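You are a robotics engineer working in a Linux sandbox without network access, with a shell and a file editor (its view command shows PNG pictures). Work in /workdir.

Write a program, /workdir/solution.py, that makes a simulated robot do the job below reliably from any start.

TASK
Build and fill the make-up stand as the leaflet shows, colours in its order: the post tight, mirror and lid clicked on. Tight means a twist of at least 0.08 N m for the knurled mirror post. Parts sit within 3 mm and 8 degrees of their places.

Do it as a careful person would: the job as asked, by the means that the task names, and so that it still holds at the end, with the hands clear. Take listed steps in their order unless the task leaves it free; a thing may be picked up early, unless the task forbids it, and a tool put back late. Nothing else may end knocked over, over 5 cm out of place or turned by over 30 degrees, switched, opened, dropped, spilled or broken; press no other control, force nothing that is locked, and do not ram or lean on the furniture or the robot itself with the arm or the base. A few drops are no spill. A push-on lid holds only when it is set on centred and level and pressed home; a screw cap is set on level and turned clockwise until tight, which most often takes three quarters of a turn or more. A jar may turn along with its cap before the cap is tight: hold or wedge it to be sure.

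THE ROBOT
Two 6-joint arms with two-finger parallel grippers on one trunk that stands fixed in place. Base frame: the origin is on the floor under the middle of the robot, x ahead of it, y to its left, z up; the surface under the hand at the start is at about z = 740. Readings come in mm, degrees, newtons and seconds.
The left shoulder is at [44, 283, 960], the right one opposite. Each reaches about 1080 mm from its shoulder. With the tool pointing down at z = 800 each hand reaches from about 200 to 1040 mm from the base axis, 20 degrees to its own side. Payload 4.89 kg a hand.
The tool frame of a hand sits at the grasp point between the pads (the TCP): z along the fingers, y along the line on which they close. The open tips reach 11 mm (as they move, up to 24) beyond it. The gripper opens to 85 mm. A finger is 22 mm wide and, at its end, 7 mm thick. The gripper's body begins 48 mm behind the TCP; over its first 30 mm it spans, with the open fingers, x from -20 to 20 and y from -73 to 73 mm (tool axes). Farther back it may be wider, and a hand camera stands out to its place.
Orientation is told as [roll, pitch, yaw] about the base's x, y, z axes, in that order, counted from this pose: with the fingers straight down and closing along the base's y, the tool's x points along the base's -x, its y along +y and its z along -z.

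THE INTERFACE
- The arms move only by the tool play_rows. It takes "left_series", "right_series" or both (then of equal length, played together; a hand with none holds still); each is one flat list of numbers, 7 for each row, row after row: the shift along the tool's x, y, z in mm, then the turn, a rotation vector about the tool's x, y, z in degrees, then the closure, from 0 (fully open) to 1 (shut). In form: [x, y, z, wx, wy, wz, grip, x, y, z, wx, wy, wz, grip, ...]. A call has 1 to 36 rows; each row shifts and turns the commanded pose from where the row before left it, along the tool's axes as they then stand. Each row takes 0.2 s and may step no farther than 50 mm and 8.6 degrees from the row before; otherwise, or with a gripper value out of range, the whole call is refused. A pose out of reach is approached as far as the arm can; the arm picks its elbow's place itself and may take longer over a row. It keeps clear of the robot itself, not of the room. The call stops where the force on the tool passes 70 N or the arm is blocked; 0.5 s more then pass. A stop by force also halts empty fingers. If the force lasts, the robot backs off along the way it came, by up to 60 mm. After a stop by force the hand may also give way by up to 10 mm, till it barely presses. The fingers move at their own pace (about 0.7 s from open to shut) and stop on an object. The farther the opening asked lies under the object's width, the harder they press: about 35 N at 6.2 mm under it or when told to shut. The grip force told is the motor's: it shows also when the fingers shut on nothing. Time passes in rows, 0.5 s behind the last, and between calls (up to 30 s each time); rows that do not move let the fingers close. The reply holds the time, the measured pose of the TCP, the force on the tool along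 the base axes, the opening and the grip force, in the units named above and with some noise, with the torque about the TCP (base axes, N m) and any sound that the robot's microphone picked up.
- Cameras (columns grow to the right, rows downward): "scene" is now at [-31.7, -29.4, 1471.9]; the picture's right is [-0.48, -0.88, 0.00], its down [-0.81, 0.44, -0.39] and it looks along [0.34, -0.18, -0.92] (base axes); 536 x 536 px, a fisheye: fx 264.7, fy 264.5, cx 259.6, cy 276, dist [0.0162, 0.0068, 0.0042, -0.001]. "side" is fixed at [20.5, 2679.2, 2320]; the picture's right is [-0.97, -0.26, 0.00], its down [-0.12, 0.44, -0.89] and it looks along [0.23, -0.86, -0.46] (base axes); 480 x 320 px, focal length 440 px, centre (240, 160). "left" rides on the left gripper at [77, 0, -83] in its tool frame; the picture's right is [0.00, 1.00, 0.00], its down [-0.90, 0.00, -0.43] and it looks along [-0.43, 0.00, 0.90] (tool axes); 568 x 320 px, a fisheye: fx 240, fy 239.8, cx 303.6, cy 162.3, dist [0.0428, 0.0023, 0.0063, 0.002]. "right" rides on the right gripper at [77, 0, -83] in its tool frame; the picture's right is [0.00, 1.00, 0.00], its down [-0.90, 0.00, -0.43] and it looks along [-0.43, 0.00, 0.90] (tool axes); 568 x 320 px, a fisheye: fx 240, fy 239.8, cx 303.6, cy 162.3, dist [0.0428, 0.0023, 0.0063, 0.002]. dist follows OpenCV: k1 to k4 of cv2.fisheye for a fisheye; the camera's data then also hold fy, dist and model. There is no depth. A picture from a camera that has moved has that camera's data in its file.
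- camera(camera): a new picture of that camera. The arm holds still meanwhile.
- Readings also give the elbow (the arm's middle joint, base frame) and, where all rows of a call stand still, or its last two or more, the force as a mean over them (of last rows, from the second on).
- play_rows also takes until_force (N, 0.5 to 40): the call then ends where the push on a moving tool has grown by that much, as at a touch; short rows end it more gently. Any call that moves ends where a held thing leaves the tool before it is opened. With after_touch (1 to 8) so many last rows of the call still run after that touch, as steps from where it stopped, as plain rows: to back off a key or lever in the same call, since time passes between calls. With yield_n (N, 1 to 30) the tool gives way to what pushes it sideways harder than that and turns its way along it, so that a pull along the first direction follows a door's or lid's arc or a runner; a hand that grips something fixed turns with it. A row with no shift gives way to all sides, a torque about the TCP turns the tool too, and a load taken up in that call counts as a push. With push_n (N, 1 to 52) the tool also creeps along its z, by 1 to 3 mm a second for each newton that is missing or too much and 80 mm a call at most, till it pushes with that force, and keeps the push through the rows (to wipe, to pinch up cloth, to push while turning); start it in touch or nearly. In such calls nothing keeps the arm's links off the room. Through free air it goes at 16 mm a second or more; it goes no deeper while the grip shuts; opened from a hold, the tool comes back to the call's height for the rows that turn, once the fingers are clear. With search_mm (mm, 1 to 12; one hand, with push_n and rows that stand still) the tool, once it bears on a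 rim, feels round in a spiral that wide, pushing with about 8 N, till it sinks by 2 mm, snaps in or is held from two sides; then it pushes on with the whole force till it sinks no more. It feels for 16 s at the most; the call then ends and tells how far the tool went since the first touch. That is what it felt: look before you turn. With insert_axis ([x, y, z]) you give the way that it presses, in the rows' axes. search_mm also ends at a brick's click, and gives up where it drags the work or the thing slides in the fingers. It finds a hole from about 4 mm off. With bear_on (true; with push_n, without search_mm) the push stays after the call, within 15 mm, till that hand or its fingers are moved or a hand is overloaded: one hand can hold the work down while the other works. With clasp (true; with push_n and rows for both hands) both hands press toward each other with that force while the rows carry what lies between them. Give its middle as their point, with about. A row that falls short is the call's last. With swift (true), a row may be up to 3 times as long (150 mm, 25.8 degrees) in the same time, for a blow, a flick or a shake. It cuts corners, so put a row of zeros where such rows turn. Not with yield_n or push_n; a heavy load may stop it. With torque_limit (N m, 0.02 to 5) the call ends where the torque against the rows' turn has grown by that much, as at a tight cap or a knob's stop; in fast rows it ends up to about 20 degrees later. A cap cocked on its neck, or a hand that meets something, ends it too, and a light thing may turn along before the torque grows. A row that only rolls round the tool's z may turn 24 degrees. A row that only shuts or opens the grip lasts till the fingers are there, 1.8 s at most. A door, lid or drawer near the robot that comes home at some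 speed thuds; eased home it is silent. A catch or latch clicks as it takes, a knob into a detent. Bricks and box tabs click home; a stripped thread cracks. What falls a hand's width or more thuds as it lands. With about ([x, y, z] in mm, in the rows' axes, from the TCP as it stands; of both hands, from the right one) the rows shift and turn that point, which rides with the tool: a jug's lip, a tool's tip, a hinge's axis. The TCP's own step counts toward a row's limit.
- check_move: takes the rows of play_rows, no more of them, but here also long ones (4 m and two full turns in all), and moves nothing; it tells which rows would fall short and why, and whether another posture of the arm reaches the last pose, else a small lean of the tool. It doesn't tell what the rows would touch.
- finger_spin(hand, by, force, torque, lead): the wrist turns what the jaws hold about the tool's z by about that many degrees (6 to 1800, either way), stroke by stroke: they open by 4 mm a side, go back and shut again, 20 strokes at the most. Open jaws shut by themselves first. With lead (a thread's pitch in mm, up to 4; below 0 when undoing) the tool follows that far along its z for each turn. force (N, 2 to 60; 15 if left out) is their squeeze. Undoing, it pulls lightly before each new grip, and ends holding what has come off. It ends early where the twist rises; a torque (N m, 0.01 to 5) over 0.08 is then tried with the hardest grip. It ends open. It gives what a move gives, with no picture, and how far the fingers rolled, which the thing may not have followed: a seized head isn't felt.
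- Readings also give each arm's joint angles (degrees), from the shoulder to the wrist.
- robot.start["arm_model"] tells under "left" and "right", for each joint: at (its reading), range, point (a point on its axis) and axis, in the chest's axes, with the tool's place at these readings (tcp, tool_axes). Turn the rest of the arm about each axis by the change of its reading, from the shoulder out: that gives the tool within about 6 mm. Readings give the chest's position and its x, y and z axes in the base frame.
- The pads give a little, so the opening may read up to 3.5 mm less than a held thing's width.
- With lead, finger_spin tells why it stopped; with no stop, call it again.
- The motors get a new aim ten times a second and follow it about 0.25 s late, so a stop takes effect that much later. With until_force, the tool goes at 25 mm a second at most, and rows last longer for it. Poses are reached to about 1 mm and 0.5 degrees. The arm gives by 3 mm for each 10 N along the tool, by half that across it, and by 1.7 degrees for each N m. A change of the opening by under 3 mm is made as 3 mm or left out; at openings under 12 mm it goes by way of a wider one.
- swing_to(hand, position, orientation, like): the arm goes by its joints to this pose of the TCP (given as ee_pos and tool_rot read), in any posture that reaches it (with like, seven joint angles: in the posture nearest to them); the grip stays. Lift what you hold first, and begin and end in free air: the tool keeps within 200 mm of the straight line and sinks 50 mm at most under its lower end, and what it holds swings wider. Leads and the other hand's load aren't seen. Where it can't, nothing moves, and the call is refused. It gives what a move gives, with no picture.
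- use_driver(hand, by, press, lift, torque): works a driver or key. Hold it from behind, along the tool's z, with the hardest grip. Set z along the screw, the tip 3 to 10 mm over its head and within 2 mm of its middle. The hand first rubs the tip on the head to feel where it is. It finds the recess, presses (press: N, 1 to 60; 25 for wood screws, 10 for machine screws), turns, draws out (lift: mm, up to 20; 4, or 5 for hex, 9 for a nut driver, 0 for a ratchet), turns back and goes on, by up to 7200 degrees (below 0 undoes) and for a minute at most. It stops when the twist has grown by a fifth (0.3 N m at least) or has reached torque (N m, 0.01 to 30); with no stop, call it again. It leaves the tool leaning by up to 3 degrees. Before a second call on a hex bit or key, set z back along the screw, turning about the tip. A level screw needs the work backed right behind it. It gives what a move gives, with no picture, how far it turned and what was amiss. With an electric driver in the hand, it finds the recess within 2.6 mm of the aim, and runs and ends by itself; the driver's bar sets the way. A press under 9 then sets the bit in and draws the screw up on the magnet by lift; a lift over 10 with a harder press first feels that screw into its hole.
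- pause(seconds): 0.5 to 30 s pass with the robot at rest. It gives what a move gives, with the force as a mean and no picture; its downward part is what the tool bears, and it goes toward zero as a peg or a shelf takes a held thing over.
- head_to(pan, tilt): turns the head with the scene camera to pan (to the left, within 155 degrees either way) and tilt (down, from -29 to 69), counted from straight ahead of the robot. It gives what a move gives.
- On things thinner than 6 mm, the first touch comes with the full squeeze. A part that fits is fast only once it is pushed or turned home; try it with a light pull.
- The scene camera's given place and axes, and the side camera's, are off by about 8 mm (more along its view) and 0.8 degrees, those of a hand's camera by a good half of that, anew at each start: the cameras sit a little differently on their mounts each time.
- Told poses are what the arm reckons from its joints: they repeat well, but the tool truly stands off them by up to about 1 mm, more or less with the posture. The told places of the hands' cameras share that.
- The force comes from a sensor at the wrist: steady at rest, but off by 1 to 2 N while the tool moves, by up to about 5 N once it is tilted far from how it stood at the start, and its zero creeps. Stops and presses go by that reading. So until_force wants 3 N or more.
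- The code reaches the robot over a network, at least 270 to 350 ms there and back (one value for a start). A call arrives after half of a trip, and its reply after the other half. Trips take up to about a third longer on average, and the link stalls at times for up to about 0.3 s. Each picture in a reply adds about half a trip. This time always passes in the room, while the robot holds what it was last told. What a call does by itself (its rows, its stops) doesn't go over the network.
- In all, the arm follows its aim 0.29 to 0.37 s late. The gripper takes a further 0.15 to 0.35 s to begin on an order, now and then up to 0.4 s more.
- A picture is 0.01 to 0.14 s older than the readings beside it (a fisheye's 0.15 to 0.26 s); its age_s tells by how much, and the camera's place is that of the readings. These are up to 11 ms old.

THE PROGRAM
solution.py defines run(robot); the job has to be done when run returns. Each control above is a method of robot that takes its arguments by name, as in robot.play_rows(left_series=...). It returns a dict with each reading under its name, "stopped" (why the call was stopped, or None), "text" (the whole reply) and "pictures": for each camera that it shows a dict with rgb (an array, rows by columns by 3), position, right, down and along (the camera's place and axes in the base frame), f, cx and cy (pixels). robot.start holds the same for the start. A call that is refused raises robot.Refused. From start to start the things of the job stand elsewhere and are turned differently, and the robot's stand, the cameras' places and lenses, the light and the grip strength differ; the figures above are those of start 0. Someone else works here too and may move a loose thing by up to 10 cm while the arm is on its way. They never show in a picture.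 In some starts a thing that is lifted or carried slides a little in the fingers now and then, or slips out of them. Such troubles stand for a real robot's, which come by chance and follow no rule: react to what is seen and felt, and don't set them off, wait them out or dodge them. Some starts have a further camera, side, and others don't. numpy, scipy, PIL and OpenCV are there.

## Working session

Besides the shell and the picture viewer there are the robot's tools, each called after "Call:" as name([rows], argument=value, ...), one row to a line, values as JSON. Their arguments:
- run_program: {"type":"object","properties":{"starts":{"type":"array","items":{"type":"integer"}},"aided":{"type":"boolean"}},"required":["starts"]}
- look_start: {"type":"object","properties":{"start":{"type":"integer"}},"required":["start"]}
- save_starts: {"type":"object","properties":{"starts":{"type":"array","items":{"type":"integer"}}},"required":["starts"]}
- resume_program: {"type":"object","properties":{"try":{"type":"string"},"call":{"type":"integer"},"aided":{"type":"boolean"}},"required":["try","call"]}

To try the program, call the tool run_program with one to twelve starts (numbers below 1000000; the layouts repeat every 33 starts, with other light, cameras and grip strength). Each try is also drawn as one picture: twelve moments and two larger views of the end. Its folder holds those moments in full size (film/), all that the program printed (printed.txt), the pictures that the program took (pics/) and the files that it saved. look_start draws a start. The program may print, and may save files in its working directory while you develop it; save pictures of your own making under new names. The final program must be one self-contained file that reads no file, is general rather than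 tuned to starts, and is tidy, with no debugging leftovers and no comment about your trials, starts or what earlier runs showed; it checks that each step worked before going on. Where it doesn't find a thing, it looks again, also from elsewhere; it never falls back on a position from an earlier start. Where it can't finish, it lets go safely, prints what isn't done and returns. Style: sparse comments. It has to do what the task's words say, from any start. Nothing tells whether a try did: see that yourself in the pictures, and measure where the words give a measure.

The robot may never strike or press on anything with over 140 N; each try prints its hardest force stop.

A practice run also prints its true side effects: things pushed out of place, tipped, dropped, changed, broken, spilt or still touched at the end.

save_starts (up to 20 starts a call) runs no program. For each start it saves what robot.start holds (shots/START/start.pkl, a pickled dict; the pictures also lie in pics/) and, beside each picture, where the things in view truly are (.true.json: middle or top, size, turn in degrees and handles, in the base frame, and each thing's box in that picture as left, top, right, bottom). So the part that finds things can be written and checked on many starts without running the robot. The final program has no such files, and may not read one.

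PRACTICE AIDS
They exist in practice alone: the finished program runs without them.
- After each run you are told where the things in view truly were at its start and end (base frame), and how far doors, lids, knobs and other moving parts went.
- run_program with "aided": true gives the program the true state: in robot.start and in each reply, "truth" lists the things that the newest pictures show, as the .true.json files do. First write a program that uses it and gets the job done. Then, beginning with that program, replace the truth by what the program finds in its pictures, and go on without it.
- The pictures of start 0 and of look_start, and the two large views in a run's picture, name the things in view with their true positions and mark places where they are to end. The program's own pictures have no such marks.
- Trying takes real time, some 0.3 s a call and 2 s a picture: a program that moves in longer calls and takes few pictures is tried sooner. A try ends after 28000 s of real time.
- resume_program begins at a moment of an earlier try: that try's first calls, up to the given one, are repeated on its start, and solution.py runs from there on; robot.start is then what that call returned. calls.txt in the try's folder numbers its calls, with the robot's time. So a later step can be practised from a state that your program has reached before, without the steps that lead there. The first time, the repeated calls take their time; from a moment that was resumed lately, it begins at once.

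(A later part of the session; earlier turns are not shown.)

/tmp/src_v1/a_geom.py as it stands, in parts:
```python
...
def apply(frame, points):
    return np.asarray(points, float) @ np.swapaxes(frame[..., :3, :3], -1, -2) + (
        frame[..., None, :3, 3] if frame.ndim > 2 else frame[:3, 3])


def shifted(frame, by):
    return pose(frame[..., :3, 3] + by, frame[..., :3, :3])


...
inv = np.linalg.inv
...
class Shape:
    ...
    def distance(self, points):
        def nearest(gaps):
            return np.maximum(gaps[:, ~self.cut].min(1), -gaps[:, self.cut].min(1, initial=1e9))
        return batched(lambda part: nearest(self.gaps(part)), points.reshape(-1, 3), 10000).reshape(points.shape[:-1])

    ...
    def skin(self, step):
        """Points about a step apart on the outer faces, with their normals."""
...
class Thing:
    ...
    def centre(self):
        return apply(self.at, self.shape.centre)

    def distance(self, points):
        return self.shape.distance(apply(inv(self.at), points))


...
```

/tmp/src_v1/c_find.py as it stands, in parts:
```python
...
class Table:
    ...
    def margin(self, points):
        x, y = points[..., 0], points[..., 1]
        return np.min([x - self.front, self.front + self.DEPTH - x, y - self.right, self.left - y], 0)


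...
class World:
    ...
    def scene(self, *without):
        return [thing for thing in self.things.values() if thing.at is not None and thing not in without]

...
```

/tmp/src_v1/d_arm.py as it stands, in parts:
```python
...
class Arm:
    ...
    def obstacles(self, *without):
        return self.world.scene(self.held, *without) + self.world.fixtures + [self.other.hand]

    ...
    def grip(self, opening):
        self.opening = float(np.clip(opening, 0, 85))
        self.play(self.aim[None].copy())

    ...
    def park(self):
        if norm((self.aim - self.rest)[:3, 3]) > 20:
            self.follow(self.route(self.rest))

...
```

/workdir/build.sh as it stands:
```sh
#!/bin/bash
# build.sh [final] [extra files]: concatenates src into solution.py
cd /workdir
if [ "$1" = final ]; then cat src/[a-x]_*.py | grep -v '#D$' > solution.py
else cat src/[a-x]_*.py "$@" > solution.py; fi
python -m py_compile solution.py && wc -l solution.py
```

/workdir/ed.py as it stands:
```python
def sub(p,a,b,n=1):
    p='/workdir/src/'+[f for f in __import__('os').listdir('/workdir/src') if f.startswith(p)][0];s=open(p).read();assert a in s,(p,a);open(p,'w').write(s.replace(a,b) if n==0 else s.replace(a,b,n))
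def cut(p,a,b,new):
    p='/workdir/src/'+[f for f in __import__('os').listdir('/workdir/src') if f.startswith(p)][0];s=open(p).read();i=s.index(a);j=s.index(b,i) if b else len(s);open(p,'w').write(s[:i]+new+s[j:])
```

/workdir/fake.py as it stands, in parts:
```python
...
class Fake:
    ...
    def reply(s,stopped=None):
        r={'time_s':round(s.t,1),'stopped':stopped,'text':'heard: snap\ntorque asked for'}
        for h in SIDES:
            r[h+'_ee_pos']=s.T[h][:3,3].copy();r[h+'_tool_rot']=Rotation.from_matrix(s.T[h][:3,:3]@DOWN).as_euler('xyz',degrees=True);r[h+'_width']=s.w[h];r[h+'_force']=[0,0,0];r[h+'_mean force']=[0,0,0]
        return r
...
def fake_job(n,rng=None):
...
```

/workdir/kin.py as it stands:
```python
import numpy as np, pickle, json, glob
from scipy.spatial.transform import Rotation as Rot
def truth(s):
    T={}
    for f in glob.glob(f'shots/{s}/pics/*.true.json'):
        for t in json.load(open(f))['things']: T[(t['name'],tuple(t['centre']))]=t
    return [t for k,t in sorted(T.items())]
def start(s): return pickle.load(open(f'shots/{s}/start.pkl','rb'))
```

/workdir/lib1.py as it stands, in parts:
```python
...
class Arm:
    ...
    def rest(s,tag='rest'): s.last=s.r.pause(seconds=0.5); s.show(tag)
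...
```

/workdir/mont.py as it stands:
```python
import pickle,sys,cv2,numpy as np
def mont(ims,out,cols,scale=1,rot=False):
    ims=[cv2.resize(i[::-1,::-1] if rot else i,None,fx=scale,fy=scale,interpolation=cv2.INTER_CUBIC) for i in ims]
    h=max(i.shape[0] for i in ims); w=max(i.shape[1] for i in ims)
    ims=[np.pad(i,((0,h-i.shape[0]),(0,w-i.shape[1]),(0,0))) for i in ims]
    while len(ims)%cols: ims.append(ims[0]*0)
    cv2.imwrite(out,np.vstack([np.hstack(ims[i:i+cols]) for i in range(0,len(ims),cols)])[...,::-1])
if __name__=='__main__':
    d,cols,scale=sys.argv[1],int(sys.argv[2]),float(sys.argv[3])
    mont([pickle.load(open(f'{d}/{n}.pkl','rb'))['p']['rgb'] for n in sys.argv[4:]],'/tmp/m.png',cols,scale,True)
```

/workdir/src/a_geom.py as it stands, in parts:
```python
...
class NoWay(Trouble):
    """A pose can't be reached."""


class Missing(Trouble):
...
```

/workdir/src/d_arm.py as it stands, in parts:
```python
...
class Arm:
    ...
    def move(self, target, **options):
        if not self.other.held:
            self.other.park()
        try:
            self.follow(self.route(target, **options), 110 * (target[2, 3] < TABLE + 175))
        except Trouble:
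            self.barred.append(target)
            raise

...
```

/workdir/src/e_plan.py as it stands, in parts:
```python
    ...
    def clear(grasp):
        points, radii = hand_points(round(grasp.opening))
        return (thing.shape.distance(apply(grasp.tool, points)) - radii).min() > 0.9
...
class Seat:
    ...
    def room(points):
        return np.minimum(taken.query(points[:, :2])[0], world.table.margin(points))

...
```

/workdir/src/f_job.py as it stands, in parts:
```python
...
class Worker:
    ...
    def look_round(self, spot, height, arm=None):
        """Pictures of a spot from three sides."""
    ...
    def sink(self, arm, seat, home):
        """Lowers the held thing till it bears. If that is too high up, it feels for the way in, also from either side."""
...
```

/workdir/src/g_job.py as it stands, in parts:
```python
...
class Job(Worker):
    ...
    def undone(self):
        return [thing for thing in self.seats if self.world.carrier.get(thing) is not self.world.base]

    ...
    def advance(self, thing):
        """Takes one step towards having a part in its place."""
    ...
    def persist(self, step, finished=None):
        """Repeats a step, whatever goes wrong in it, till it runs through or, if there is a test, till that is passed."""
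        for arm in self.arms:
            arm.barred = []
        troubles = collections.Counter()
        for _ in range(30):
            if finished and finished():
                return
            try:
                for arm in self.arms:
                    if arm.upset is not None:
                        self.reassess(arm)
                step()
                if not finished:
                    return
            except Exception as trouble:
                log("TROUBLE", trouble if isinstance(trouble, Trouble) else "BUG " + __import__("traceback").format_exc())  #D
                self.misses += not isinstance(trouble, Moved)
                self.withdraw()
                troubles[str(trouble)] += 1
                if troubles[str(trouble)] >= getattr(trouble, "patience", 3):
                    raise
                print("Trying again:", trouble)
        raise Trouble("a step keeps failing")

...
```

```bash
cd /workdir; cat fake.py | cut -c1-210; cat allfake.sh; nproc
```

```text
"""Kinematic stand-in for the robot: checks planning on all layouts without pictures."""
import dev
from dev import *
import traceback
class Fake:
    class Refused(Exception): pass
    def __init__(s):
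        s.T={'left':tool_pose((607,222,1090)),'right':tool_pose((657,-242,1006))};s.w={'left':85.,'right':85.};s.t=0;s.start=s.reply();s.job=None
    def reply(s,stopped=None):
        r={'time_s':round(s.t,1),'stopped':stopped,'text':'heard: snap\ntorque asked for'}
        for h in SIDES:
            r[h+'_ee_pos']=s.T[h][:3,3].copy();r[h+'_tool_rot']=Rotation.from_matrix(s.T[h][:3,:3]@DOWN).as_euler('xyz',degrees=True);r[h+'_width']=s.w[h];r[h+'_force']=[0,0,0];r[h+'_mean force']=[0,0,0]
        return r
    def play_rows(s,**k):
        for h in SIDES:
            if h+'_series' in k:
                R=np.reshape(k[h+'_series'],(-1,7))
                assert len(R)<=36
                for r in R:
                    if norm(r[:3])>50 or norm(r[3:6])>8.6 and (norm(r[3:5])>1e-6 or abs(r[5])>24): raise s.Refused(str(r))
                    s.T[h]=s.T[h]@pose(r[:3],rot(r[3:6]));s.t+=.2
                    a=[a for a in s.job.arms if a.side==h][0]
                    if a.spare(s.T[h][None])[0]<0: print('OUT OF REACH',h,s.T[h][:3,3])
                o=85*(1-R[-1,6]);s.w[h]=o if o>=s.w[h] or len(R)>1 and not a.held else (s.w[h] if a.held else max(o+7 if o>0 else s.w[h]-14,0))
        s.t+=.9
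        return s.reply('touch' if k.get('until_force')==4 else None)
    def finger_spin(s,**k): return s.reply()
def fake_job(n,rng=None):
    f=Fake();J=Job(f);f.job=J;W=J.world;rng=np.random.default_rng(n)
    T={t.name:t for t in true_things(n)}
    W.table=Table.__new__(Table);W.table.front,W.table.left,W.table.right=567,650,-650
    W.put(W.base,T['base'].at);W.put(W.rack,T['rack'].at)
    W.fixtures=[Thing('leaflet',LEAFLET,pose((1075,-60,740),rot(-90*Z)@rot(60*X))),Thing("carton", CARTON, standing(1115, 0))]
    for t in truth(n):
        if 'post' in t['name']:
            p=W.things['post'];a=rot(rng.uniform(0,360)*Z)@rot(98*X);p.at=Floor([]).settle(p.shape.skin(2)[0],pose(np.array(t['centre'])-a@p.shape.centre,a)[None])[0]
    for k,t in W.things.items():
        if t.at is None and k in T: t.at=T[k].at
    for t in W.things.values():
        while t.at is None:
            p=np.array([rng.uniform(640,1000),rng.uniform(-520,300),750])
            if min(o.distance(p[None])[0] for o in W.scene()+W.fixtures)>55: t.at=standing(*p[:2])
    J.lay_out({r:HUES for r in ROWS});J.track=lambda *a:0;J.touch_down=lambda arm,home,force=4:(arm.go(home,step=1.2),0)[1];J.sight=lambda *a:0;W.refine=lambda *a:1;J.find=lambda t,*a:setattr(t,"at",t.taken_fro
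    for a in J.arms: a.look=lambda:0
    return f,J
if __name__=='__main__':
    L=[]
    for n in map(int,sys.argv[2:]):
        dev.log=(lambda *a:print(*a) if not str(a[0]).startswith(('  ','{')) and len(a)>1 else 0) if sys.argv[1]=='v' else (lambda *a:L.append(a))
        L.clear();f,J=fake_job(n);t0=time.time()
        try: J.build();res='ok'
        except Trouble as e: res=str(e)
        print(n,res,'sim',round(f.t),'cpu',round(time.time()-t0),'picks',sum(a[0]=='pick' for a in L),[a[1:] for a in L if a[0]=='site' and a[3] is not None and (np.any(a[3][0]) or a[3][1])],{str(a[1]) for a in
cd /workdir; (python fake.py q $(seq ${1:-0} 2 ${2:-32}) > /tmp/f0.txt 2>&1 &  python fake.py q $(seq $((${1:-0}+1)) 2 ${2:-32}) > /tmp/f1.txt 2>&1; wait); cat /tmp/f0.txt /tmp/f1.txt | sort -n | sed 's/array//g; s/set()//' | cut -c1-230
2
```

```bash
cd /workdir; cat > fz.py <<'E'
"""fz.py layouts..: a part is moved next to the stand just before its turn; checks planning."""
import dev,copy
from fake import *
L=[];dev.log=lambda *a:L.append(a)
dev.print=lambda *a:0
tot=bad=0
for n in map(int,sys.argv[1:]):
    f,J=fake_job(n);W=J.world;rng=np.random.default_rng(n+1000)
    J.persist(J.arrange)
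    start={t:t.at for t in W.things.values()};car=dict(W.carrier);parts=list(J.seats)
    for k in (4,6,7,8,8,9,12,13,16):
        for t,a in start.items(): t.at=a
        W.carrier=dict(car)
        for a in J.arms: a.held=None;a.upset=None;a.aim=f.T[a.side]=a.rest.copy();f.w[a.side]=a.opening=85.;a.reading=f.reply()
        for t in parts[:k]: t.at=J.seats[t].at;W.carrier[t]=W.base
        t=parts[k];skin=t.shape.skin(6)[0]
        for _ in range(3000):
            p=apply(W.base.at,(rng.uniform(-200,200),rng.uniform(-140,170),0))
            at=shifted(t.at,(p-t.centre)*(1,1,0));P=apply(at,skin)
            d=min(o.distance(P).min() for o in W.scene(t)+W.fixtures)
            if 10<d<70 and W.table.margin(P).min()>10 and p[0]<1040: t.at=at;break
        where=apply(inv(W.base.at),t.centre)[:2].round()
        L.clear();J.misses=0;t0=time.time()
        J.look_round(t.centre,t.centre[2]+t.shape.size+35)
        try: J.persist(lambda:J.advance(J.undone()[0]),lambda:t not in J.undone());res='ok'
        except Exception as e: res='FAIL '+str(e);bad+=1
        tot+=1;tr=collections.Counter(str(a[1])[-60:] for a in L if a[0]=='TROUBLE')
        if tr or res!='ok': print(n,t.name,where,t.centre[:2].round(),res,'picks',sum(a[0]=='pick' for a in L),dict(tr),flush=True)
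print(tot,'cases',bad,'failed')
E
(timeout 280 python fz.py 22 0 2 4 6 8 > /tmp/z0.txt 2>&1 & timeout 280 python fz.py 1 3 5 7 9 11 > /tmp/z1.txt 2>&1; wait); cat /tmp/z0.txt /tmp/z1.txt | cut -c1-200
```

```text
22 purple polish [ 60. 139.] [809.  45.] ok picks 2 {'the right hand has no room there': 1}
8 post [-133.  112.] [822. 137.] ok picks 3 {'the left hand has no room there': 1}
54 cases 0 failed
7 red polish [ 49. 148.] [781.  -5.] ok picks 2 {'the left arm finds no clear way': 1}
7 purple lipstick [ 54. 117.] [947. -31.] FAIL the left hand has no room there picks 8 {'the left hand has no room there': 8}
9 pot [-28. 151.] [841. -60.] ok picks 2 {'the left arm finds no clear way': 1}
11 lid [ 36. 133.] [920. -72.] FAIL the right hand has no room there picks 9 {'the right hand has no room there': 8, 'the right arm finds no clear way': 1}
11 red lipstick [-15. 131.] [741.  21.] ok picks 14 {'the right hand has no room there': 2, 'the left hand has no room there': 6, 'the right arm finds no clear way': 4}
54 cases 2 failed
```

```bash
cd /workdir; python - <<'E'
from ed import *
sub('d','''            self.other.park()
        try:
''','''            self.other.park()
        if not self.held and self.opening < self.width - 10 and self.room(self.aim, self.opening, self.obstacles()) > 5:
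            self.grip(self.opening)
        try:
''')
sub('a','''    """A pose can't be reached."""
''','''    """A pose can't be reached."""
    patience = 20
''')
sub('g','for _ in range(30):','for _ in range(40):')
E
(timeout 500 python fz.py 22 0 2 4 6 8 10 12 14 16 18 20 > /tmp/z0.txt 2>&1 & timeout 500 python fz.py 1 3 5 7 9 11 13 15 17 19 21 23 > /tmp/z1.txt 2>&1; wait); cat /tmp/z0.txt /tmp/z1.txt | cut -c1-200
```

```text
8 post [-133.  112.] [822. 137.] ok picks 3 {'the left hand has no room there': 1}
108 cases 0 failed
11 lid [ 36. 133.] [ 826. -143.] ok picks 3 {'the right arm finds no clear way': 2}
23 lid [-41. 109.] [ 872. -161.] ok picks 4 {'the left arm finds no clear way': 1}
108 cases 0 failed
```

```bash
cd /workdir; python mstat.py 045 | cut -c1-160; grep -h "searched\|TROUBLE\|knocked\|^short" runs/045_*/log.txt | cut -c1-90 | sort | uniq -c | sort -rn | head -40
```

```text
045 310 PICK t15 | S6.0/0 | h7.9 search SNAP p5:20N,dz-1.4,side5
045 311 PICK t0 | h-0.7 SNAP p7:26N,dz-1.4,side8
045 312 PICK t15 | h8.4 search SNAP p5:22N,dz-1.6,side4
045 313 PICK t15 | h-1.0 SNAP p7:23N,dz-1.2,side3
045 314 PICK t15 | h9.3 search SNAP p4:17N,dz-2.2,side3
045 315 PICK t0 | h8.9 search SNAP p5:23N,dz-1.3,side7
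045 316 PICK t0 | h9.5 search SNAP p5:21N,dz-1.1,side5
045 317 PICK t0 | h-1.2 SNAP p7:26N,dz-1.1,side4
045 318 PICK t15 | h-0.6 p11:20N,dz-10.5,side1 h1.2 SNAP p7:23N,dz-1.6,side3
045 319 PICK t0 | h-1.1 p11:20N,dz-9.4,side3 h0.2 SNAP p7:22N,dz-1.3,side4
045 320 PICK t15 | h10.6 search SNAP p7:21N,dz-1.4,side1
045 321 PICK t0 | h-1.0 p11:20N,dz-11.0,side2 h-0.6 SNAP p7:22N,dz-1.2,side2
      8 TROUBLE the left hand has no room there
      2 TROUBLE the red lipstick is not where it was
      2 TROUBLE the post slipped out of the fingers
      2 TROUBLE the cup is not where it was
      1 knocked cup -0.9561646107687319
      1 TROUBLE the third short divider slipped out of the fingers
      1 TROUBLE the third short divider does not go in
      1 TROUBLE the red lipstick slipped out of the fingers
      1 TROUBLE the pink lipstick slipped out of the fingers
      1 TROUBLE the lid is not where it was
      1 TROUBLE the first short divider slipped out of the fingers
      1   searched 4.0 6.4
      1   searched 2.4 5.5
      1   searched 0.1 5.5
      1   searched -3.4 3
      1   searched -3.3 3.4
      1   searched -2.9 2.0
      1   searched -2.6 2.6
      1   searched -2.3 3.6
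      1   searched -2.3 3
      1   searched -2.2 3.1
      1   searched -0.9 4.7
```

```bash
cd /workdir; n=$(grep -n "red lipstick slipped" runs/045_start312/log.txt | head -1 | cut -d: -f1); tail -n +$((n-3)) runs/045_start312/log.txt | grep -v "settle\|press\|rate\|look\|resync" | cut -c1-150 | head -32; echo; n=$(grep -n "does not go in" runs/045_start319/log.txt | head -1 | cut -d: -f1); tail -n +$((n-12)) runs/045_start319/log.txt | grep -v "settle\|press\|rate\|look\|resync" | cut -c1-170 | head -12
```

```text
  gripped 20.9 [0.31 0.61 0.31] [-0.3  0.2  0.8]
place red lipstick right 0.8 yaw 5 [721.57 -54.37 754.  ]
   right 1505.0 [ 781.8 -258.7  888.5] [-0.3 -0.1  0.7] 14.5 ['heard: thud', 'stopped in row 11 (right hand): the held thing left the tool; the comman
TROUBLE the red lipstick slipped out of the fingers
locate red lipstick 1.22 (array([ 772., -289.,  750.]), 90)
locate red lipstick 1.22 (array([ 772., -289.,  750.]), 90)
pick red lipstick right 8.9 tilt 45 yaw -8 [ 739.82 -284.13  766.65]
  track red lipstick 0.86 [ 2.07 -0.25 -0.  ]
  gripped 20.9 [-0.41 -0.02  0.34] [-0.2  1.  -0.7]
place red lipstick right 4.2 yaw -45 [ 780. -320.  740.]
  in hand 0.28 slide 1.5 swing 18 unslid 0.23 0.23 [-0.98  0.53  1.13] [-0.01 18.03 -0.  ]
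place red lipstick right 2.6 yaw -30 [ 780. -320.  740.]
  in hand 0.43 slide 15.0 swing 0 unslid 0.33 -0.45 [-6.83 -0.89 13.36] [ 0.02 -0.01  0.01]
place red lipstick right 2.5 yaw -30 [ 780. -320.  740.]
  in hand 0.53 slide 0.0 swing 0 unslid 0.53 -0.35 [ 0.1  -0.22  0.12] [0.   0.02 0.  ]
  in hand 0.54 slide 0.0 swing 0 unslid 0.54 -0.27 [-0.06 -0.03 -0.07] [ 0.01 -0.03  0.01]
   right 1606.0 [ 791.6 -326.   812.9] [ 0.3 -0.8  2.3] 20.9 []
  lowered [-6.2  -0.02 12.13]
pick red lipstick right 1.4 tilt 0 yaw 0 [ 780.   -320.    806.11]
locate red lipstick -0.02 (array([ 739., -300.,  776.]), 0)
  elsewhere 0.08 0.29 [-40.89  19.59   0.  ]
  track red lipstick 0.29 [-40.89  19.59   0.  ]
locate red lipstick 1.21 (array([ 763., -312.,  750.]), 90)
locate red lipstick 1.15 (array([ 763., -312.,  750.]), 90)
TROUBLE the red lipstick is not where it was
pick red lipstick right 8.9 tilt 45 yaw -30 [ 734.92 -295.38  766.65]
  track red lipstick 0.86 [ 2.08 -1.06 -0.  ]
  gripped 20.9 [-0.43  0.45  0.08] [-1.3  0.9 -0.3]
place red lipstick right 4.2 yaw -45 [ 760. -320.  740.]
  in hand 0.35 slide 0.0 swing 0 unslid 0.35 -0.5 [ 0.22 -0.59  0.26] [ 0.    0.06 -0.  ]
  in hand 0.59 slide 1.5 swing 6 unslid 0.38 0.28 [ 1.04 -0.34  1.06] [ 0.    6.   -0.01]
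place red lipstick right 3.4 yaw -30 [ 760. -320.  740.]

place third short divider left 1.9 yaw 1 [788.32  59.51 754.  ]
  track base 0.64 [0.09 0.4  0.  ]
  track base 0.61 [ 0.11 -0.06  0.  ]
  wiped (7, 7) [-0.08 -0.02  0.1 ] [-0.19  0.9  -0.  ] [ 0.13 -0.02  0.01]
   left 650.1 [806.9  52.  808.2] [-0.2  0.5  1.3] 3.9 []
  lowered [ 0.14 -8.03 -0.2 ]
  lowered [ 0.   0.  -0.1] [-3.5  2.  15.5]
  wiped (-5, -5) [-0.65 -0.01 -0.06] [-0.29  1.5  -0.4 ] [0.08 0.06 0.03]
   left 706.8 [804.5  59.8 795.6] [0.3 1.2 0.8] 3.9 []
  lowered [ 2.46 -0.2  -3.5 ]
TROUBLE the third short divider does not go in
place third short divider left 1.3 yaw 0 [ 760. -120.  740.]
```

```bash
cd /workdir; ./build.sh; python fake.py q 6 13 2>&1 | tail -2 | cut -c1-200
```

```text
2292 solution.py
6 ok sim 780 cpu 45 picks 19 [('base', 24.1, (array([-105.,  -15.]), 0), [])] set()
13 ok sim 837 cpu 38 picks 21 [('rack', 12.4, (array([-45.,  15.]), 0), []), ('base', 19.1, (array([-75., -30.]), -30), [])] set()
```

Call:
run_program(starts=[322,323,324,325,326,327,328,329,330,331,332,352])

```text
start 322: the program ran to its end; ended at 1888 s after 634 calls; force stops 0; side effects: none; picture: runs/046_start322/film.png
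truly, at the start (base frame, mm): bamboo stand base middle [853.0, -114.0, 755.0], turned 4.0 degrees; long divider middle [918.0, 238.0, 763.0], turned -69.0 degrees; short divider middle [862.0, 260.0, 763.0], turned -69.0 degrees; short divider middle [820.0, 244.0, 763.0], turned -69.0 degrees; short divider middle [780.0, 229.0, 763.0], turned -69.0 degrees; black brush cup middle [627.0, 150.0, 783.0], turned -19.0 degrees; teal cotton pot middle [801.0, -362.0, 768.0], turned -149.0 degrees; red lipstick middle [777.0, -251.0, 776.0], turned 136.0 degrees; red nail polish middle [653.0, -192.0, 776.0], turned -122.0 degrees; orange lipstick middle [648.0, -70.0, 776.0], turned 5.0 degrees; orange nail polish middle [760.0, -433.0, 776.0], turned -1.0 degrees; pink lipstick middle [900.0, -338.0, 776.0], turned -53.0 degrees; pink nail polish middle [924.0, -233.0, 776.0], turned 18.0 degrees; purple lipstick middle [835.0, -241.0, 776.0], turned 173.0 degrees; purple nail polish middle [990.0, -525.0, 776.0], turned 20.0 degrees; knurled mirror post middle [830.0, 57.0, 751.0], turned 80.0 degrees
truly, at the end (base frame, mm): bamboo stand base middle [804.0, -46.0, 755.0], turned 6.0 degrees; long divider middle [807.0, -76.0, 769.0], turned 6.0 degrees; short divider middle [807.0, -76.0, 769.0], turned -84.0 degrees; short divider middle [772.0, -80.0, 769.0], turned -85.0 degrees; black brush cup middle [694.0, -17.0, 796.0], turned -24.0 degrees; teal cotton pot middle [908.0, 3.0, 781.0], turned 139.0 degrees; red lipstick middle [755.0, -100.0, 790.0], turned -157.0 degrees; red nail polish middle [751.0, -65.0, 790.0], turned -31.0 degrees; orange lipstick middle [791.0, -96.0, 790.0], turned 33.0 degrees; orange nail polish middle [787.0, -60.0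, 790.0], turned 74.0 degrees; pink lipstick middle [827.0, -94.0, 790.0], turned 3.0 degrees; pink nail polish middle [824.0, -58.0, 790.0], turned 109.0 degrees; purple lipstick middle [863.0, -90.0, 790.0], turned -143.0 degrees; purple nail polish middle [860.0, -55.0, 790.0], turned 125.0 degrees; knurled mirror post middle [800.0, 3.0, 791.0], turned -164.0 degrees; round stand mirror middle [800.0, 3.0, 868.0], turned 6.0 degrees

start 323: the program ran to its end; ended at 2013 s after 645 calls; force stops 0; side effects: none; picture: runs/046_start323/film.png
truly, at the start (base frame, mm): bamboo stand base middle [830.0, 46.0, 755.0], turned 87.0 degrees; long divider middle [898.0, 339.0, 763.0], turned -111.0 degrees; short divider middle [871.0, 392.0, 763.0], turned -111.0 degrees; short divider middle [829.0, 408.0, 763.0], turned -111.0 degrees; short divider middle [788.0, 424.0, 763.0], turned -111.0 degrees; black brush cup middle [633.0, 280.0, 783.0], turned 89.0 degrees; teal cotton pot middle [688.0, -236.0, 768.0], turned 97.0 degrees; red lipstick middle [825.0, -397.0, 776.0], turned 46.0 degrees; red nail polish middle [867.0, -210.0, 776.0], turned 80.0 degrees; orange lipstick middle [952.0, -53.0, 776.0], turned -160.0 degrees; orange nail polish middle [777.0, -215.0, 776.0], turned 107.0 degrees; pink lipstick middle [1034.0, -194.0, 776.0], turned -56.0 degrees; pink nail polish middle [858.0, -300.0, 776.0], turned -56.0 degrees; purple lipstick middle [620.0, -190.0, 776.0], turned -136.0 degrees; purple nail polish middle [934.0, -244.0, 776.0], turned 93.0 degrees; knurled mirror post middle [682.0, 31.0, 751.0], turned -81.0 degrees
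truly, at the end (base frame, mm): bamboo stand base middle [826.0, 49.0, 755.0], turned 86.0 degrees; long divider middle [856.0, 47.0, 769.0], turned -94.0 degrees; short divider middle [856.0, 47.0, 769.0], turned 176.0 degrees; short divider middle [854.0, 11.0, 769.0], turned 176.0 degrees; short divider middle [859.0, 83.0, 769.0], turned 176.0 degrees; black brush cup middle [780.0, -57.0, 796.0], turned 34.0 degrees; teal cotton pot middle [794.0, 160.0, 781.0], turned 71.0 degrees; red lipstick middle [871.0, -8.0, 790.0], turned -151.0 degrees; red nail polish middle [833.0, -5.0, 790.0], turned 92.0 degrees; orange lipstick middle [873.0, 27.0, 790.0], turned -95.0 degrees; orange nail polish middle [838.0, 30.0, 790.0], turned -115.0 degrees; pink lipstick middle [875.0, 63.0, 790.0], turned 24.0 degrees; pink nail polish middle [840.0, 67.0, 790.0], turned -173.0 degrees; purple lipstick middle [877.0, 100.0, 790.0], turned -146.0 degrees; purple nail polish middle [842.0, 102.0, 790.0], turned 9.0 degrees; knurled mirror post middle [776.0, 52.0, 791.0], turned -129.0 degrees

start 324: the program ran to its end; ended at 2102 s after 722 calls; force stops 0; side effects: none; picture: runs/046_start324/film.png
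truly, at the start (base frame, mm): bamboo stand base middle [877.0, 21.0, 755.0], turned -178.0 degrees; long divider middle [907.0, 289.0, 763.0], turned -85.0 degrees; short divider middle [858.0, 325.0, 763.0], turned -85.0 degrees; short divider middle [814.0, 321.0, 763.0], turned -85.0 degrees; short divider middle [771.0, 318.0, 763.0], turned -85.0 degrees; black brush cup middle [671.0, 63.0, 783.0], turned -138.0 degrees; teal cotton pot middle [860.0, -198.0, 768.0], turned -131.0 degrees; red lipstick middle [602.0, -159.0, 776.0], turned -34.0 degrees; red nail polish middle [973.0, -346.0, 776.0], turned -142.0 degrees; orange lipstick middle [740.0, -250.0, 776.0], turned -36.0 degrees; orange nail polish middle [912.0, -290.0, 776.0], turned 178.0 degrees; pink lipstick middle [839.0, -298.0, 776.0], turned -90.0 degrees; pink nail polish middle [745.0, -169.0, 776.0], turned 115.0 degrees; purple lipstick middle [723.0, -396.0, 776.0], turned -84.0 degrees; purple nail polish middle [960.0, -135.0, 776.0], turned -76.0 degrees; knurled mirror post middle [666.0, -152.0, 751.0], turned 152.0 degrees
truly, at the end (base frame, mm): bamboo stand base middle [825.0, 11.0, 755.0], turned -147.0 degrees; long divider middle [809.0, 36.0, 769.0], turned 33.0 degrees; short divider middle [809.0, 35.0, 769.0], turned -57.0 degrees; short divider middle [839.0, 55.0, 769.0], turned -57.0 degrees; short divider middle [779.0, 16.0, 769.0], turned -57.0 degrees; black brush cup middle [937.0, 35.0, 796.0], turned -103.0 degrees; teal cotton pot middle [756.0, -82.0, 781.0], turned -120.0 degrees; red lipstick middle [845.0, 80.0, 790.0], turned -60.0 degrees; red nail polish middle [864.0, 49.0, 790.0], turned -168.0 degrees; orange lipstick middle [814.0, 60.0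, 790.0], turned -57.0 degrees; orange nail polish middle [833.0, 30.0, 790.0], turned 119.0 degrees; pink lipstick middle [784.0, 41.0, 790.0], turned -95.0 degrees; pink nail polish middle [803.0, 11.0, 790.0], turned 71.0 degrees; purple lipstick middle [754.0, 22.0, 790.0], turned -78.0 degrees; purple nail polish middle [773.0, -10.0, 790.0], turned -69.0 degrees; knurled mirror post middle [852.0, -32.0, 791.0], turned 164.0 degrees
Trying again: the long divider slipped out of the fingers
Trying again: the first short divider slipped out of the fingers

start 325: the program ran to its end; ended at 1841 s after 629 calls; force stops 0; side effects: none; picture: runs/046_start325/film.png
truly, at the start (base frame, mm): bamboo stand base middle [886.0, -48.0, 755.0], turned -69.0 degrees; long divider middle [930.0, 283.0, 763.0], turned -72.0 degrees; short divider middle [875.0, 308.0, 763.0], turned -72.0 degrees; short divider middle [832.0, 294.0, 763.0], turned -72.0 degrees; short divider middle [791.0, 281.0, 763.0], turned -72.0 degrees; black brush cup middle [652.0, 12.0, 783.0], turned -50.0 degrees; teal cotton pot middle [616.0, -113.0, 768.0], turned -95.0 degrees; red lipstick middle [714.0, -192.0, 776.0], turned -124.0 degrees; red nail polish middle [893.0, -337.0, 776.0], turned -58.0 degrees; orange lipstick middle [655.0, -233.0, 776.0], turned 86.0 degrees; orange nail polish middle [805.0, -413.0, 776.0], turned 159.0 degrees; pink lipstick middle [680.0, -534.0, 776.0], turned 77.0 degrees; pink nail polish middle [642.0, -386.0, 776.0], turned 154.0 degrees; purple lipstick middle [725.0, -71.0, 776.0], turned -58.0 degrees; purple nail polish middle [812.0, -487.0, 776.0], turned -1.0 degrees; knurled mirror post middle [683.0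, 215.0, 751.0], turned 148.0 degrees
truly, at the end (base frame, mm): bamboo stand base middle [821.0, -45.0, 755.0], turned -85.0 degrees; long divider middle [791.0, -48.0, 769.0], turned -85.0 degrees; short divider middle [792.0, -48.0, 769.0], turned 5.0 degrees; short divider middle [788.0, -12.0, 769.0], turned 5.0 degrees; short divider middle [795.0, -83.0, 769.0], turned 5.0 degrees; black brush cup middle [852.0, 65.0, 796.0], turned -69.0 degrees; teal cotton pot middle [869.0, -149.0, 781.0], turned -63.0 degrees; red lipstick middle [769.0, 5.0, 790.0], turned -124.0 degrees; red nail polish middle [804.0, 7.0, 790.0], turned -54.0 degrees; orange lipstick middle [773.0, -32.0, 790.0], turned 92.0 degrees; orange nail polish middle [807.0, -29.0, 790.0], turned 176.0 degrees; pink lipstick middle [775.0, -68.0, 790.0], turned 59.0 degrees; pink nail polish middle [810.0, -65.0, 790.0], turned 173.0 degrees; purple lipstick middle [778.0, -104.0, 790.0], turned -33.0 degrees; purple nail polish middle [814.0, -101.0, 790.0], turned 74.0 degrees; knurled mirror post middle [871.0, -41.0, 791.0], turned 47.0 degrees

start 326: the program ran to its end; ended at 1904 s after 633 calls; force stops 0; side effects: none; picture: runs/046_start326/film.png
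truly, at the start (base frame, mm): bamboo stand base middle [879.0, 106.0, 755.0], turned 163.0 degrees; long divider middle [885.0, 369.0, 763.0], turned -100.0 degrees; short divider middle [848.0, 416.0, 763.0], turned -100.0 degrees; short divider middle [803.0, 424.0, 763.0], turned -100.0 degrees; short divider middle [761.0, 431.0, 763.0], turned -100.0 degrees; black brush cup middle [642.0, 335.0, 783.0], turned -163.0 degrees; teal cotton pot middle [685.0, -56.0, 768.0], turned -16.0 degrees; red lipstick middle [732.0, -297.0, 776.0], turned 152.0 degrees; red nail polish middle [692.0, -201.0, 776.0], turned 60.0 degrees; orange lipstick middle [757.0, -204.0, 776.0], turned 115.0 degrees; orange nail polish middle [953.0, -256.0, 776.0], turned 13.0 degrees; pink lipstick middle [786.0, -66.0, 776.0], turned -111.0 degrees; pink nail polish middle [621.0, -275.0, 776.0], turned -130.0 degrees; purple lipstick middle [890.0, -133.0, 776.0], turned -71.0 degrees; purple nail polish middle [665.0, 94.0, 776.0], turned -42.0 degrees; knurled mirror post middle [668.0, 445.0, 751.0], turned 177.0 degrees
truly, at the end (base frame, mm): bamboo stand base middle [831.0, 104.0, 755.0], turned -169.0 degrees; long divider middle [826.0, 133.0, 769.0], turned -169.0 degrees; short divider middle [826.0, 133.0, 769.0], turned -79.0 degrees; short divider middle [861.0, 140.0, 769.0], turned -79.0 degrees; short divider middle [790.0, 126.0, 769.0], turned -79.0 degrees; black brush cup middle [945.0, 87.0, 796.0], turned 171.0 degrees; teal cotton pot middle [733.0, 45.0, 781.0], turned -18.0 degrees; red lipstick middle [874.0, 162.0, 790.0], turned 146.0 degrees; red nail polish middle [883.0, 126.0, 790.0], turned 28.0 degrees; orange lipstick middle [839.0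, 155.0, 790.0], turned 112.0 degrees; orange nail polish middle [846.0, 120.0, 790.0], turned -15.0 degrees; pink lipstick middle [804.0, 148.0, 790.0], turned -117.0 degrees; pink nail polish middle [811.0, 112.0, 790.0], turned -139.0 degrees; purple lipstick middle [769.0, 140.0, 790.0], turned -30.0 degrees; purple nail polish middle [776.0, 106.0, 790.0], turned -44.0 degrees; knurled mirror post middle [841.0, 55.0, 791.0], turned 155.0 degrees
Trying again: the pink polish is not where it was

start 327: the program ran to its end; ended at 2049 s after 683 calls; force stops 0; side effects: none; picture: runs/046_start327/film.png
truly, at the start (base frame, mm): bamboo stand base middle [869.0, 29.0, 755.0], turned 150.0 degrees; long divider middle [893.0, 280.0, 763.0], turned -92.0 degrees; short divider middle [850.0, 322.0, 763.0], turned -92.0 degrees; short divider middle [805.0, 323.0, 763.0], turned -92.0 degrees; short divider middle [762.0, 325.0, 763.0], turned -92.0 degrees; black brush cup middle [637.0, 267.0, 783.0], turned 155.0 degrees; teal cotton pot middle [923.0, -308.0, 768.0], turned -137.0 degrees; red lipstick middle [709.0, -449.0, 776.0], turned 60.0 degrees; red nail polish middle [634.0, -496.0, 776.0], turned 11.0 degrees; orange lipstick middle [699.0, 198.0, 776.0], turned -97.0 degrees; orange nail polish middle [656.0, -326.0, 776.0], turned 99.0 degrees; pink lipstick middle [603.0, -214.0, 776.0], turned 179.0 degrees; pink nail polish middle [657.0, 54.0, 776.0], turned 87.0 degrees; purple lipstick middle [723.0, -174.0, 776.0], turned 173.0 degrees; purple nail polish middle [864.0, -383.0, 776.0], turned -167.0 degrees; knurled mirror post middle [964.0, 224.0, 752.0], turned 89.0 degrees
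truly, at the end (base frame, mm): bamboo stand base middle [809.0, 24.0, 755.0], turned 116.0 degrees; long divider middle [836.0, 37.0, 769.0], turned -64.0 degrees; short divider middle [836.0, 37.0, 769.0], turned -154.0 degrees; short divider middle [852.0, 4.0, 769.0], turned -154.0 degrees; short divider middle [820.0, 69.0, 769.0], turned -153.0 degrees; black brush cup middle [822.0, -91.0, 796.0], turned 104.0 degrees; teal cotton pot middle [726.0, 102.0, 781.0], turned -167.0 degrees; red lipstick middle [876.0, -4.0, 790.0], turned 118.0 degrees; red nail polish middle [844.0, -21.0, 790.0], turned 77.0 degrees; orange lipstick middle [861.0, 28.0, 790.0], turned -19.0 degrees; orange nail polish middle [829.0, 11.0, 790.0], turned -76.0 degrees; pink lipstick middle [844.0, 61.0, 790.0], turned -156.0 degrees; pink nail polish middle [813.0, 45.0, 790.0], turned -14.0 degrees; purple lipstick middle [828.0, 93.0, 790.0], turned -171.0 degrees; purple nail polish middle [796.0, 78.0, 790.0], turned 113.0 degrees; knurled mirror post middle [765.0, 1.0, 791.0], turned -140.0 degrees
Trying again: the first short divider slipped out of the fingers

start 328: the program ran to its end; ended at 1771 s after 593 calls; force stops 0; side effects: none; picture: runs/046_start328/film.png
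truly, at the start (base frame, mm): bamboo stand base middle [744.0, 66.0, 755.0], turned 7.0 degrees; long divider middle [909.0, 330.0, 763.0], turned -87.0 degrees; short divider middle [862.0, 368.0, 763.0], turned -87.0 degrees; short divider middle [817.0, 366.0, 763.0], turned -87.0 degrees; short divider middle [774.0, 363.0, 763.0], turned -87.0 degrees; black brush cup middle [752.0, 465.0, 783.0], turned -17.0 degrees; teal cotton pot middle [965.0, 104.0, 768.0], turned 1.0 degrees; red lipstick middle [696.0, -386.0, 776.0], turned -4.0 degrees; red nail polish middle [948.0, -7.0, 776.0], turned -64.0 degrees; orange lipstick middle [605.0, 220.0, 776.0], turned -83.0 degrees; orange nail polish middle [824.0, -71.0, 776.0], turned 144.0 degrees; pink lipstick middle [657.0, -238.0, 776.0], turned -153.0 degrees; pink nail polish middle [695.0, -304.0, 776.0], turned -180.0 degrees; purple lipstick middle [791.0, -190.0, 776.0], turned 94.0 degrees; purple nail polish middle [680.0, -115.0, 776.0], turned -135.0 degrees; knurled mirror post middle [671.0, 260.0, 752.0], turned 163.0 degrees
truly, at the end (base frame, mm): bamboo stand base middle [745.0, 60.0, 755.0], turned 7.0 degrees; long divider middle [748.0, 31.0, 769.0], turned -173.0 degrees; short divider middle [748.0, 30.0, 769.0], turned -83.0 degrees; short divider middle [712.0, 26.0, 769.0], turned -83.0 degrees; short divider middle [784.0, 35.0, 769.0], turned -83.0 degrees; black brush cup middle [634.0, 87.0, 796.0], turned -28.0 degrees; teal cotton pot middle [847.0, 113.0, 781.0], turned -111.0 degrees; red lipstick middle [697.0, 6.0, 790.0], turned 81.0 degrees; red nail polish middle [693.0, 41.0, 790.0], turned -15.0 degrees; orange lipstick middle [732.0, 10.0, 790.0], turned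 -78.0 degrees; orange nail polish middle [728.0, 46.0, 790.0], turned -164.0 degrees; pink lipstick middle [768.0, 14.0, 790.0], turned -104.0 degrees; pink nail polish middle [763.0, 50.0, 790.0], turned -76.0 degrees; purple lipstick middle [804.0, 19.0, 790.0], turned 133.0 degrees; purple nail polish middle [800.0, 55.0, 790.0], turned -52.0 degrees; knurled mirror post middle [739.0, 110.0, 791.0], turned -103.0 degrees

start 329: the program ran to its end; ended at 1899 s after 628 calls; force stops 0; side effects: none; picture: runs/046_start329/film.png
truly, at the start (base frame, mm): bamboo stand base middle [773.0, 61.0, 755.0], turned 167.0 degrees; long divider middle [927.0, 302.0, 763.0], turned -112.0 degrees; short divider middle [900.0, 356.0, 763.0], turned -112.0 degrees; short divider middle [858.0, 373.0, 763.0], turned -112.0 degrees; short divider middle [818.0, 389.0, 763.0], turned -112.0 degrees; black brush cup middle [681.0, 446.0, 783.0], turned 174.0 degrees; teal cotton pot middle [970.0, -254.0, 768.0], turned -35.0 degrees; red lipstick middle [800.0, -73.0, 776.0], turned 12.0 degrees; red nail polish middle [765.0, -125.0, 776.0], turned -102.0 degrees; orange lipstick middle [855.0, -99.0, 776.0], turned -21.0 degrees; orange nail polish middle [862.0, -242.0, 776.0], turned 116.0 degrees; pink lipstick middle [874.0, -405.0, 776.0], turned -171.0 degrees; pink nail polish middle [723.0, -333.0, 776.0], turned 93.0 degrees; purple lipstick middle [919.0, -178.0, 776.0], turned -25.0 degrees; purple nail polish middle [654.0, -319.0, 776.0], turned 35.0 degrees; knurled mirror post middle [638.0, -110.0, 751.0], turned 79.0 degrees
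truly, at the end (base frame, mm): bamboo stand base middle [767.0, 56.0, 755.0], turned 163.0 degrees; long divider middle [776.0, 85.0, 769.0], turned 163.0 degrees; short divider middle [776.0, 85.0, 769.0], turned -107.0 degrees; short divider middle [810.0, 74.0, 769.0], turned -107.0 degrees; short divider middle [742.0, 95.0, 769.0], turned -107.0 degrees; black brush cup middle [860.0, -13.0, 796.0], turned 119.0 degrees; teal cotton pot middle [652.0, 48.0, 781.0], turned -23.0 degrees; red lipstick middle [832.0, 86.0, 790.0], turned 33.0 degrees; red nail polish middle [822.0, 53.0, 790.0], turned -162.0 degrees; orange lipstick middle [798.0, 98.0, 790.0], turned 54.0 degrees; orange nail polish middle [789.0, 62.0, 790.0], turned 9.0 degrees; pink lipstick middle [764.0, 107.0, 790.0], turned -155.0 degrees; pink nail polish middle [753.0, 73.0, 790.0], turned 25.0 degrees; purple lipstick middle [728.0, 118.0, 790.0], turned -4.0 degrees; purple nail polish middle [718.0, 83.0, 790.0], turned -7.0 degrees; knurled mirror post middle [753.0, 8.0, 791.0], turned 173.0 degrees

start 330: the program ran to its end; ended at 2075 s after 709 calls; force stops 0; side effects: none; picture: runs/046_start330/film.png
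truly, at the start (base frame, mm): bamboo stand base middle [867.0, -53.0, 755.0], turned -141.0 degrees; long divider middle [971.0, 280.0, 763.0], turned -66.0 degrees; short divider middle [914.0, 298.0, 763.0], turned -66.0 degrees; short divider middle [873.0, 279.0, 763.0], turned -66.0 degrees; short divider middle [834.0, 261.0, 763.0], turned -66.0 degrees; black brush cup middle [658.0, 57.0, 783.0], turned 36.0 degrees; teal cotton pot middle [941.0, -292.0, 768.0], turned 58.0 degrees; red lipstick middle [705.0, -545.0, 776.0], turned -131.0 degrees; red nail polish middle [661.0, -154.0, 776.0], turned 49.0 degrees; orange lipstick middle [746.0, -319.0, 776.0], turned 25.0 degrees; orange nail polish middle [694.0, -375.0, 776.0], turned -120.0 degrees; pink lipstick middle [965.0, -366.0, 776.0], turned -14.0 degrees; pink nail polish middle [662.0, -302.0, 776.0], turned -86.0 degrees; purple lipstick middle [694.0, -471.0, 776.0], turned -140.0 degrees; purple nail polish middle [657.0, -213.0, 776.0], turned 22.0 degrees; knurled mirror post middle [732.0, 172.0, 751.0], turned 101.0 degrees
truly, at the end (base frame, mm): bamboo stand base middle [805.0, -30.0, 755.0], turned -97.0 degrees; long divider middle [775.0, -27.0, 769.0], turned -97.0 degrees; short divider middle [775.0, -27.0, 769.0], turned -7.0 degrees; short divider middle [780.0, 9.0, 769.0], turned -7.0 degrees; short divider middle [771.0, -63.0, 769.0], turned -7.0 degrees; black brush cup middle [857.0, 72.0, 796.0], turned 23.0 degrees; teal cotton pot middle [832.0, -143.0, 781.0], turned 133.0 degrees; red lipstick middle [763.0, 28.0, 790.0], turned -133.0 degrees; red nail polish middle [800.0, 23.0, 790.0], turned 76.0 degrees; orange lipstick middle [760.0, -7.0, 790.0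], turned -29.0 degrees; orange nail polish middle [794.0, -12.0, 790.0], turned -122.0 degrees; pink lipstick middle [755.0, -42.0, 790.0], turned -58.0 degrees; pink nail polish middle [790.0, -47.0, 790.0], turned -102.0 degrees; purple lipstick middle [751.0, -78.0, 790.0], turned -180.0 degrees; purple nail polish middle [786.0, -84.0, 790.0], turned 71.0 degrees; knurled mirror post middle [854.0, -36.0, 791.0], turned 154.0 degrees
Trying again: the pot slipped out of the fingers
Trying again: the pot slipped out of the fingers

start 331: the program ran to its end; ended at 1760 s after 590 calls; force stops 0; side effects: none; picture: runs/046_start331/film.png
truly, at the start (base frame, mm): bamboo stand base middle [872.0, 82.0, 755.0], turned 11.0 degrees; long divider middle [970.0, 368.0, 763.0], turned -83.0 degrees; short divider middle [921.0, 403.0, 763.0], turned -83.0 degrees; short divider middle [876.0, 397.0, 763.0], turned -83.0 degrees; short divider middle [834.0, 393.0, 763.0], turned -83.0 degrees; black brush cup middle [701.0, 473.0, 783.0], turned 2.0 degrees; teal cotton pot middle [1045.0, -118.0, 768.0], turned -66.0 degrees; red lipstick middle [627.0, 30.0, 776.0], turned 145.0 degrees; red nail polish middle [677.0, -121.0, 776.0], turned -133.0 degrees; orange lipstick middle [772.0, -366.0, 776.0], turned 96.0 degrees; orange nail polish middle [638.0, -204.0, 776.0], turned 161.0 degrees; pink lipstick middle [906.0, -87.0, 776.0], turned 48.0 degrees; pink nail polish middle [735.0, -300.0, 776.0], turned -103.0 degrees; purple lipstick middle [672.0, 150.0, 776.0], turned 92.0 degrees; purple nail polish middle [664.0, -65.0, 776.0], turned -86.0 degrees; knurled mirror post middle [650.0, 215.0, 751.0], turned 84.0 degrees
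truly, at the end (base frame, mm): bamboo stand base middle [806.0, 65.0, 755.0], turned -34.0 degrees; long divider middle [789.0, 41.0, 769.0], turned -34.0 degrees; short divider middle [790.0, 41.0, 769.0], turned -124.0 degrees; short divider middle [760.0, 61.0, 769.0], turned -124.0 degrees; short divider middle [819.0, 21.0, 769.0], turned -124.0 degrees; black brush cup middle [740.0, 158.0, 796.0], turned -4.0 degrees; teal cotton pot middle [917.0, 38.0, 781.0], turned -7.0 degrees; red lipstick middle [734.0, 55.0, 790.0], turned 146.0 degrees; red nail polish middle [754.0, 86.0, 790.0], turned -92.0 degrees; orange lipstick middle [764.0, 36.0, 790.0], turned 106.0 degrees; orange nail polish middle [785.0, 66.0, 790.0], turned -178.0 degrees; pink lipstick middle [794.0, 16.0, 790.0], turned 39.0 degrees; pink nail polish middle [814.0, 44.0, 790.0], turned -39.0 degrees; purple lipstick middle [823.0, -5.0, 790.0], turned 74.0 degrees; purple nail polish middle [845.0, 25.0, 790.0], turned 65.0 degrees; knurled mirror post middle [834.0, 107.0, 791.0], turned 24.0 degrees

start 332: the program ran to its end; ended at 1991 s after 670 calls; force stops 0; side effects: none; picture: runs/046_start332/film.png
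truly, at the start (base frame, mm): bamboo stand base middle [836.0, -47.0, 755.0], turned 79.0 degrees; long divider middle [984.0, 230.0, 763.0], turned -101.0 degrees; short divider middle [947.0, 278.0, 763.0], turned -101.0 degrees; short divider middle [903.0, 286.0, 763.0], turned -101.0 degrees; short divider middle [861.0, 295.0, 763.0], turned -101.0 degrees; black brush cup middle [752.0, 204.0, 783.0], turned 98.0 degrees; teal cotton pot middle [994.0, -25.0, 768.0], turned -3.0 degrees; red lipstick middle [711.0, -420.0, 776.0], turned -68.0 degrees; red nail polish middle [812.0, -320.0, 776.0], turned 124.0 degrees; orange lipstick middle [850.0, -379.0, 776.0], turned -176.0 degrees; orange nail polish middle [877.0, -499.0, 776.0], turned -47.0 degrees; pink lipstick middle [792.0, -247.0, 776.0], turned 51.0 degrees; pink nail polish middle [698.0, -88.0, 776.0], turned -26.0 degrees; purple lipstick middle [741.0, -351.0, 776.0], turned -160.0 degrees; purple nail polish middle [721.0, -295.0, 776.0], turned -13.0 degrees; knurled mirror post middle [655.0, 167.0, 751.0], turned -141.0 degrees
truly, at the end (base frame, mm): bamboo stand base middle [790.0, -21.0, 755.0], turned 93.0 degrees; long divider middle [820.0, -19.0, 769.0], turned -87.0 degrees; short divider middle [820.0, -20.0, 769.0], turned -177.0 degrees; short divider middle [817.0, 17.0, 769.0], turned -176.0 degrees; black brush cup middle [757.0, -132.0, 796.0], turned 85.0 degrees; teal cotton pot middle [744.0, 83.0, 781.0], turned -63.0 degrees; red lipstick middle [840.0, -72.0, 790.0], turned -37.0 degrees; red nail polish middle [805.0, -75.0, 790.0], turned -125.0 degrees; orange lipstick middle [839.0, -37.0, 790.0], turned -126.0 degrees; orange nail polish middle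 [804.0, -38.0, 790.0], turned 122.0 degrees; pink lipstick middle [837.0, 0.0, 790.0], turned 14.0 degrees; pink nail polish middle [801.0, -2.0, 790.0], turned -145.0 degrees; purple lipstick middle [834.0, 36.0, 790.0], turned 171.0 degrees; purple nail polish middle [799.0, 33.0, 790.0], turned -127.0 degrees; knurled mirror post middle [740.0, -24.0, 791.0], turned -166.0 degrees; round stand mirror middle [740.0, -24.0, 868.0], turned -86.0 degrees
Trying again: the red polish slipped out of the fingers

start 352: the program ran to its end; ended at 1797 s after 629 calls; force stops 0; side effects: none; picture: runs/046_start352/film.png
truly, at the start (base frame, mm): bamboo stand base middle [820.0, 99.0, 755.0], turned -89.0 degrees; long divider middle [879.0, 403.0, 763.0], turned -97.0 degrees; short divider middle [839.0, 448.0, 763.0], turned -97.0 degrees; short divider middle [794.0, 453.0, 763.0], turned -97.0 degrees; short divider middle [752.0, 458.0, 763.0], turned -97.0 degrees; black brush cup middle [626.0, 374.0, 783.0], turned 164.0 degrees; teal cotton pot middle [885.0, -178.0, 768.0], turned 86.0 degrees; red lipstick middle [809.0, -264.0, 776.0], turned -1.0 degrees; red nail polish middle [674.0, -67.0, 776.0], turned 71.0 degrees; orange lipstick middle [684.0, -158.0, 776.0], turned -124.0 degrees; orange nail polish middle [655.0, 10.0, 776.0], turned 31.0 degrees; pink lipstick middle [762.0, -209.0, 776.0], turned -42.0 degrees; pink nail polish middle [601.0, -195.0, 776.0], turned -137.0 degrees; purple lipstick middle [624.0, 132.0, 776.0], turned 179.0 degrees; purple nail polish middle [704.0, -370.0, 776.0], turned -35.0 degrees; knurled mirror post middle [676.0, 219.0, 751.0], turned -78.0 degrees
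truly, at the end (base frame, mm): bamboo stand base middle [814.0, 99.0, 755.0], turned -89.0 degrees; long divider middle [784.0, 98.0, 769.0], turned -89.0 degrees; short divider middle [785.0, 98.0, 769.0], turned -179.0 degrees; short divider middle [784.0, 134.0, 769.0], turned -179.0 degrees; short divider middle [785.0, 62.0, 769.0], turned -179.0 degrees; black brush cup middle [852.0, 208.0, 796.0], turned 121.0 degrees; teal cotton pot middle [856.0, -8.0, 781.0], turned 130.0 degrees; red lipstick middle [764.0, 151.0, 790.0], turned 6.0 degrees; red nail polish middle [802.0, 153.0, 790.0], turned 101.0 degrees; orange lipstick middle [767.0, 116.0, 790.0], turned -127.0 degrees; orange nail polish middle [802.0, 117.0, 790.0], turned 59.0 degrees; pink lipstick middle [768.0, 80.0, 790.0], turned 133.0 degrees; pink nail polish middle [803.0, 80.0, 790.0], turned -102.0 degrees; purple lipstick middle [768.0, 43.0, 790.0], turned -168.0 degrees; purple nail polish middle [804.0, 44.0, 790.0], turned 30.0 degrees; knurled mirror post middle [864.0, 100.0, 791.0], turned -168.0 degrees
Trying again: the post slipped out of the fingers
Trying again: the pink lipstick slipped out of the fingers
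```

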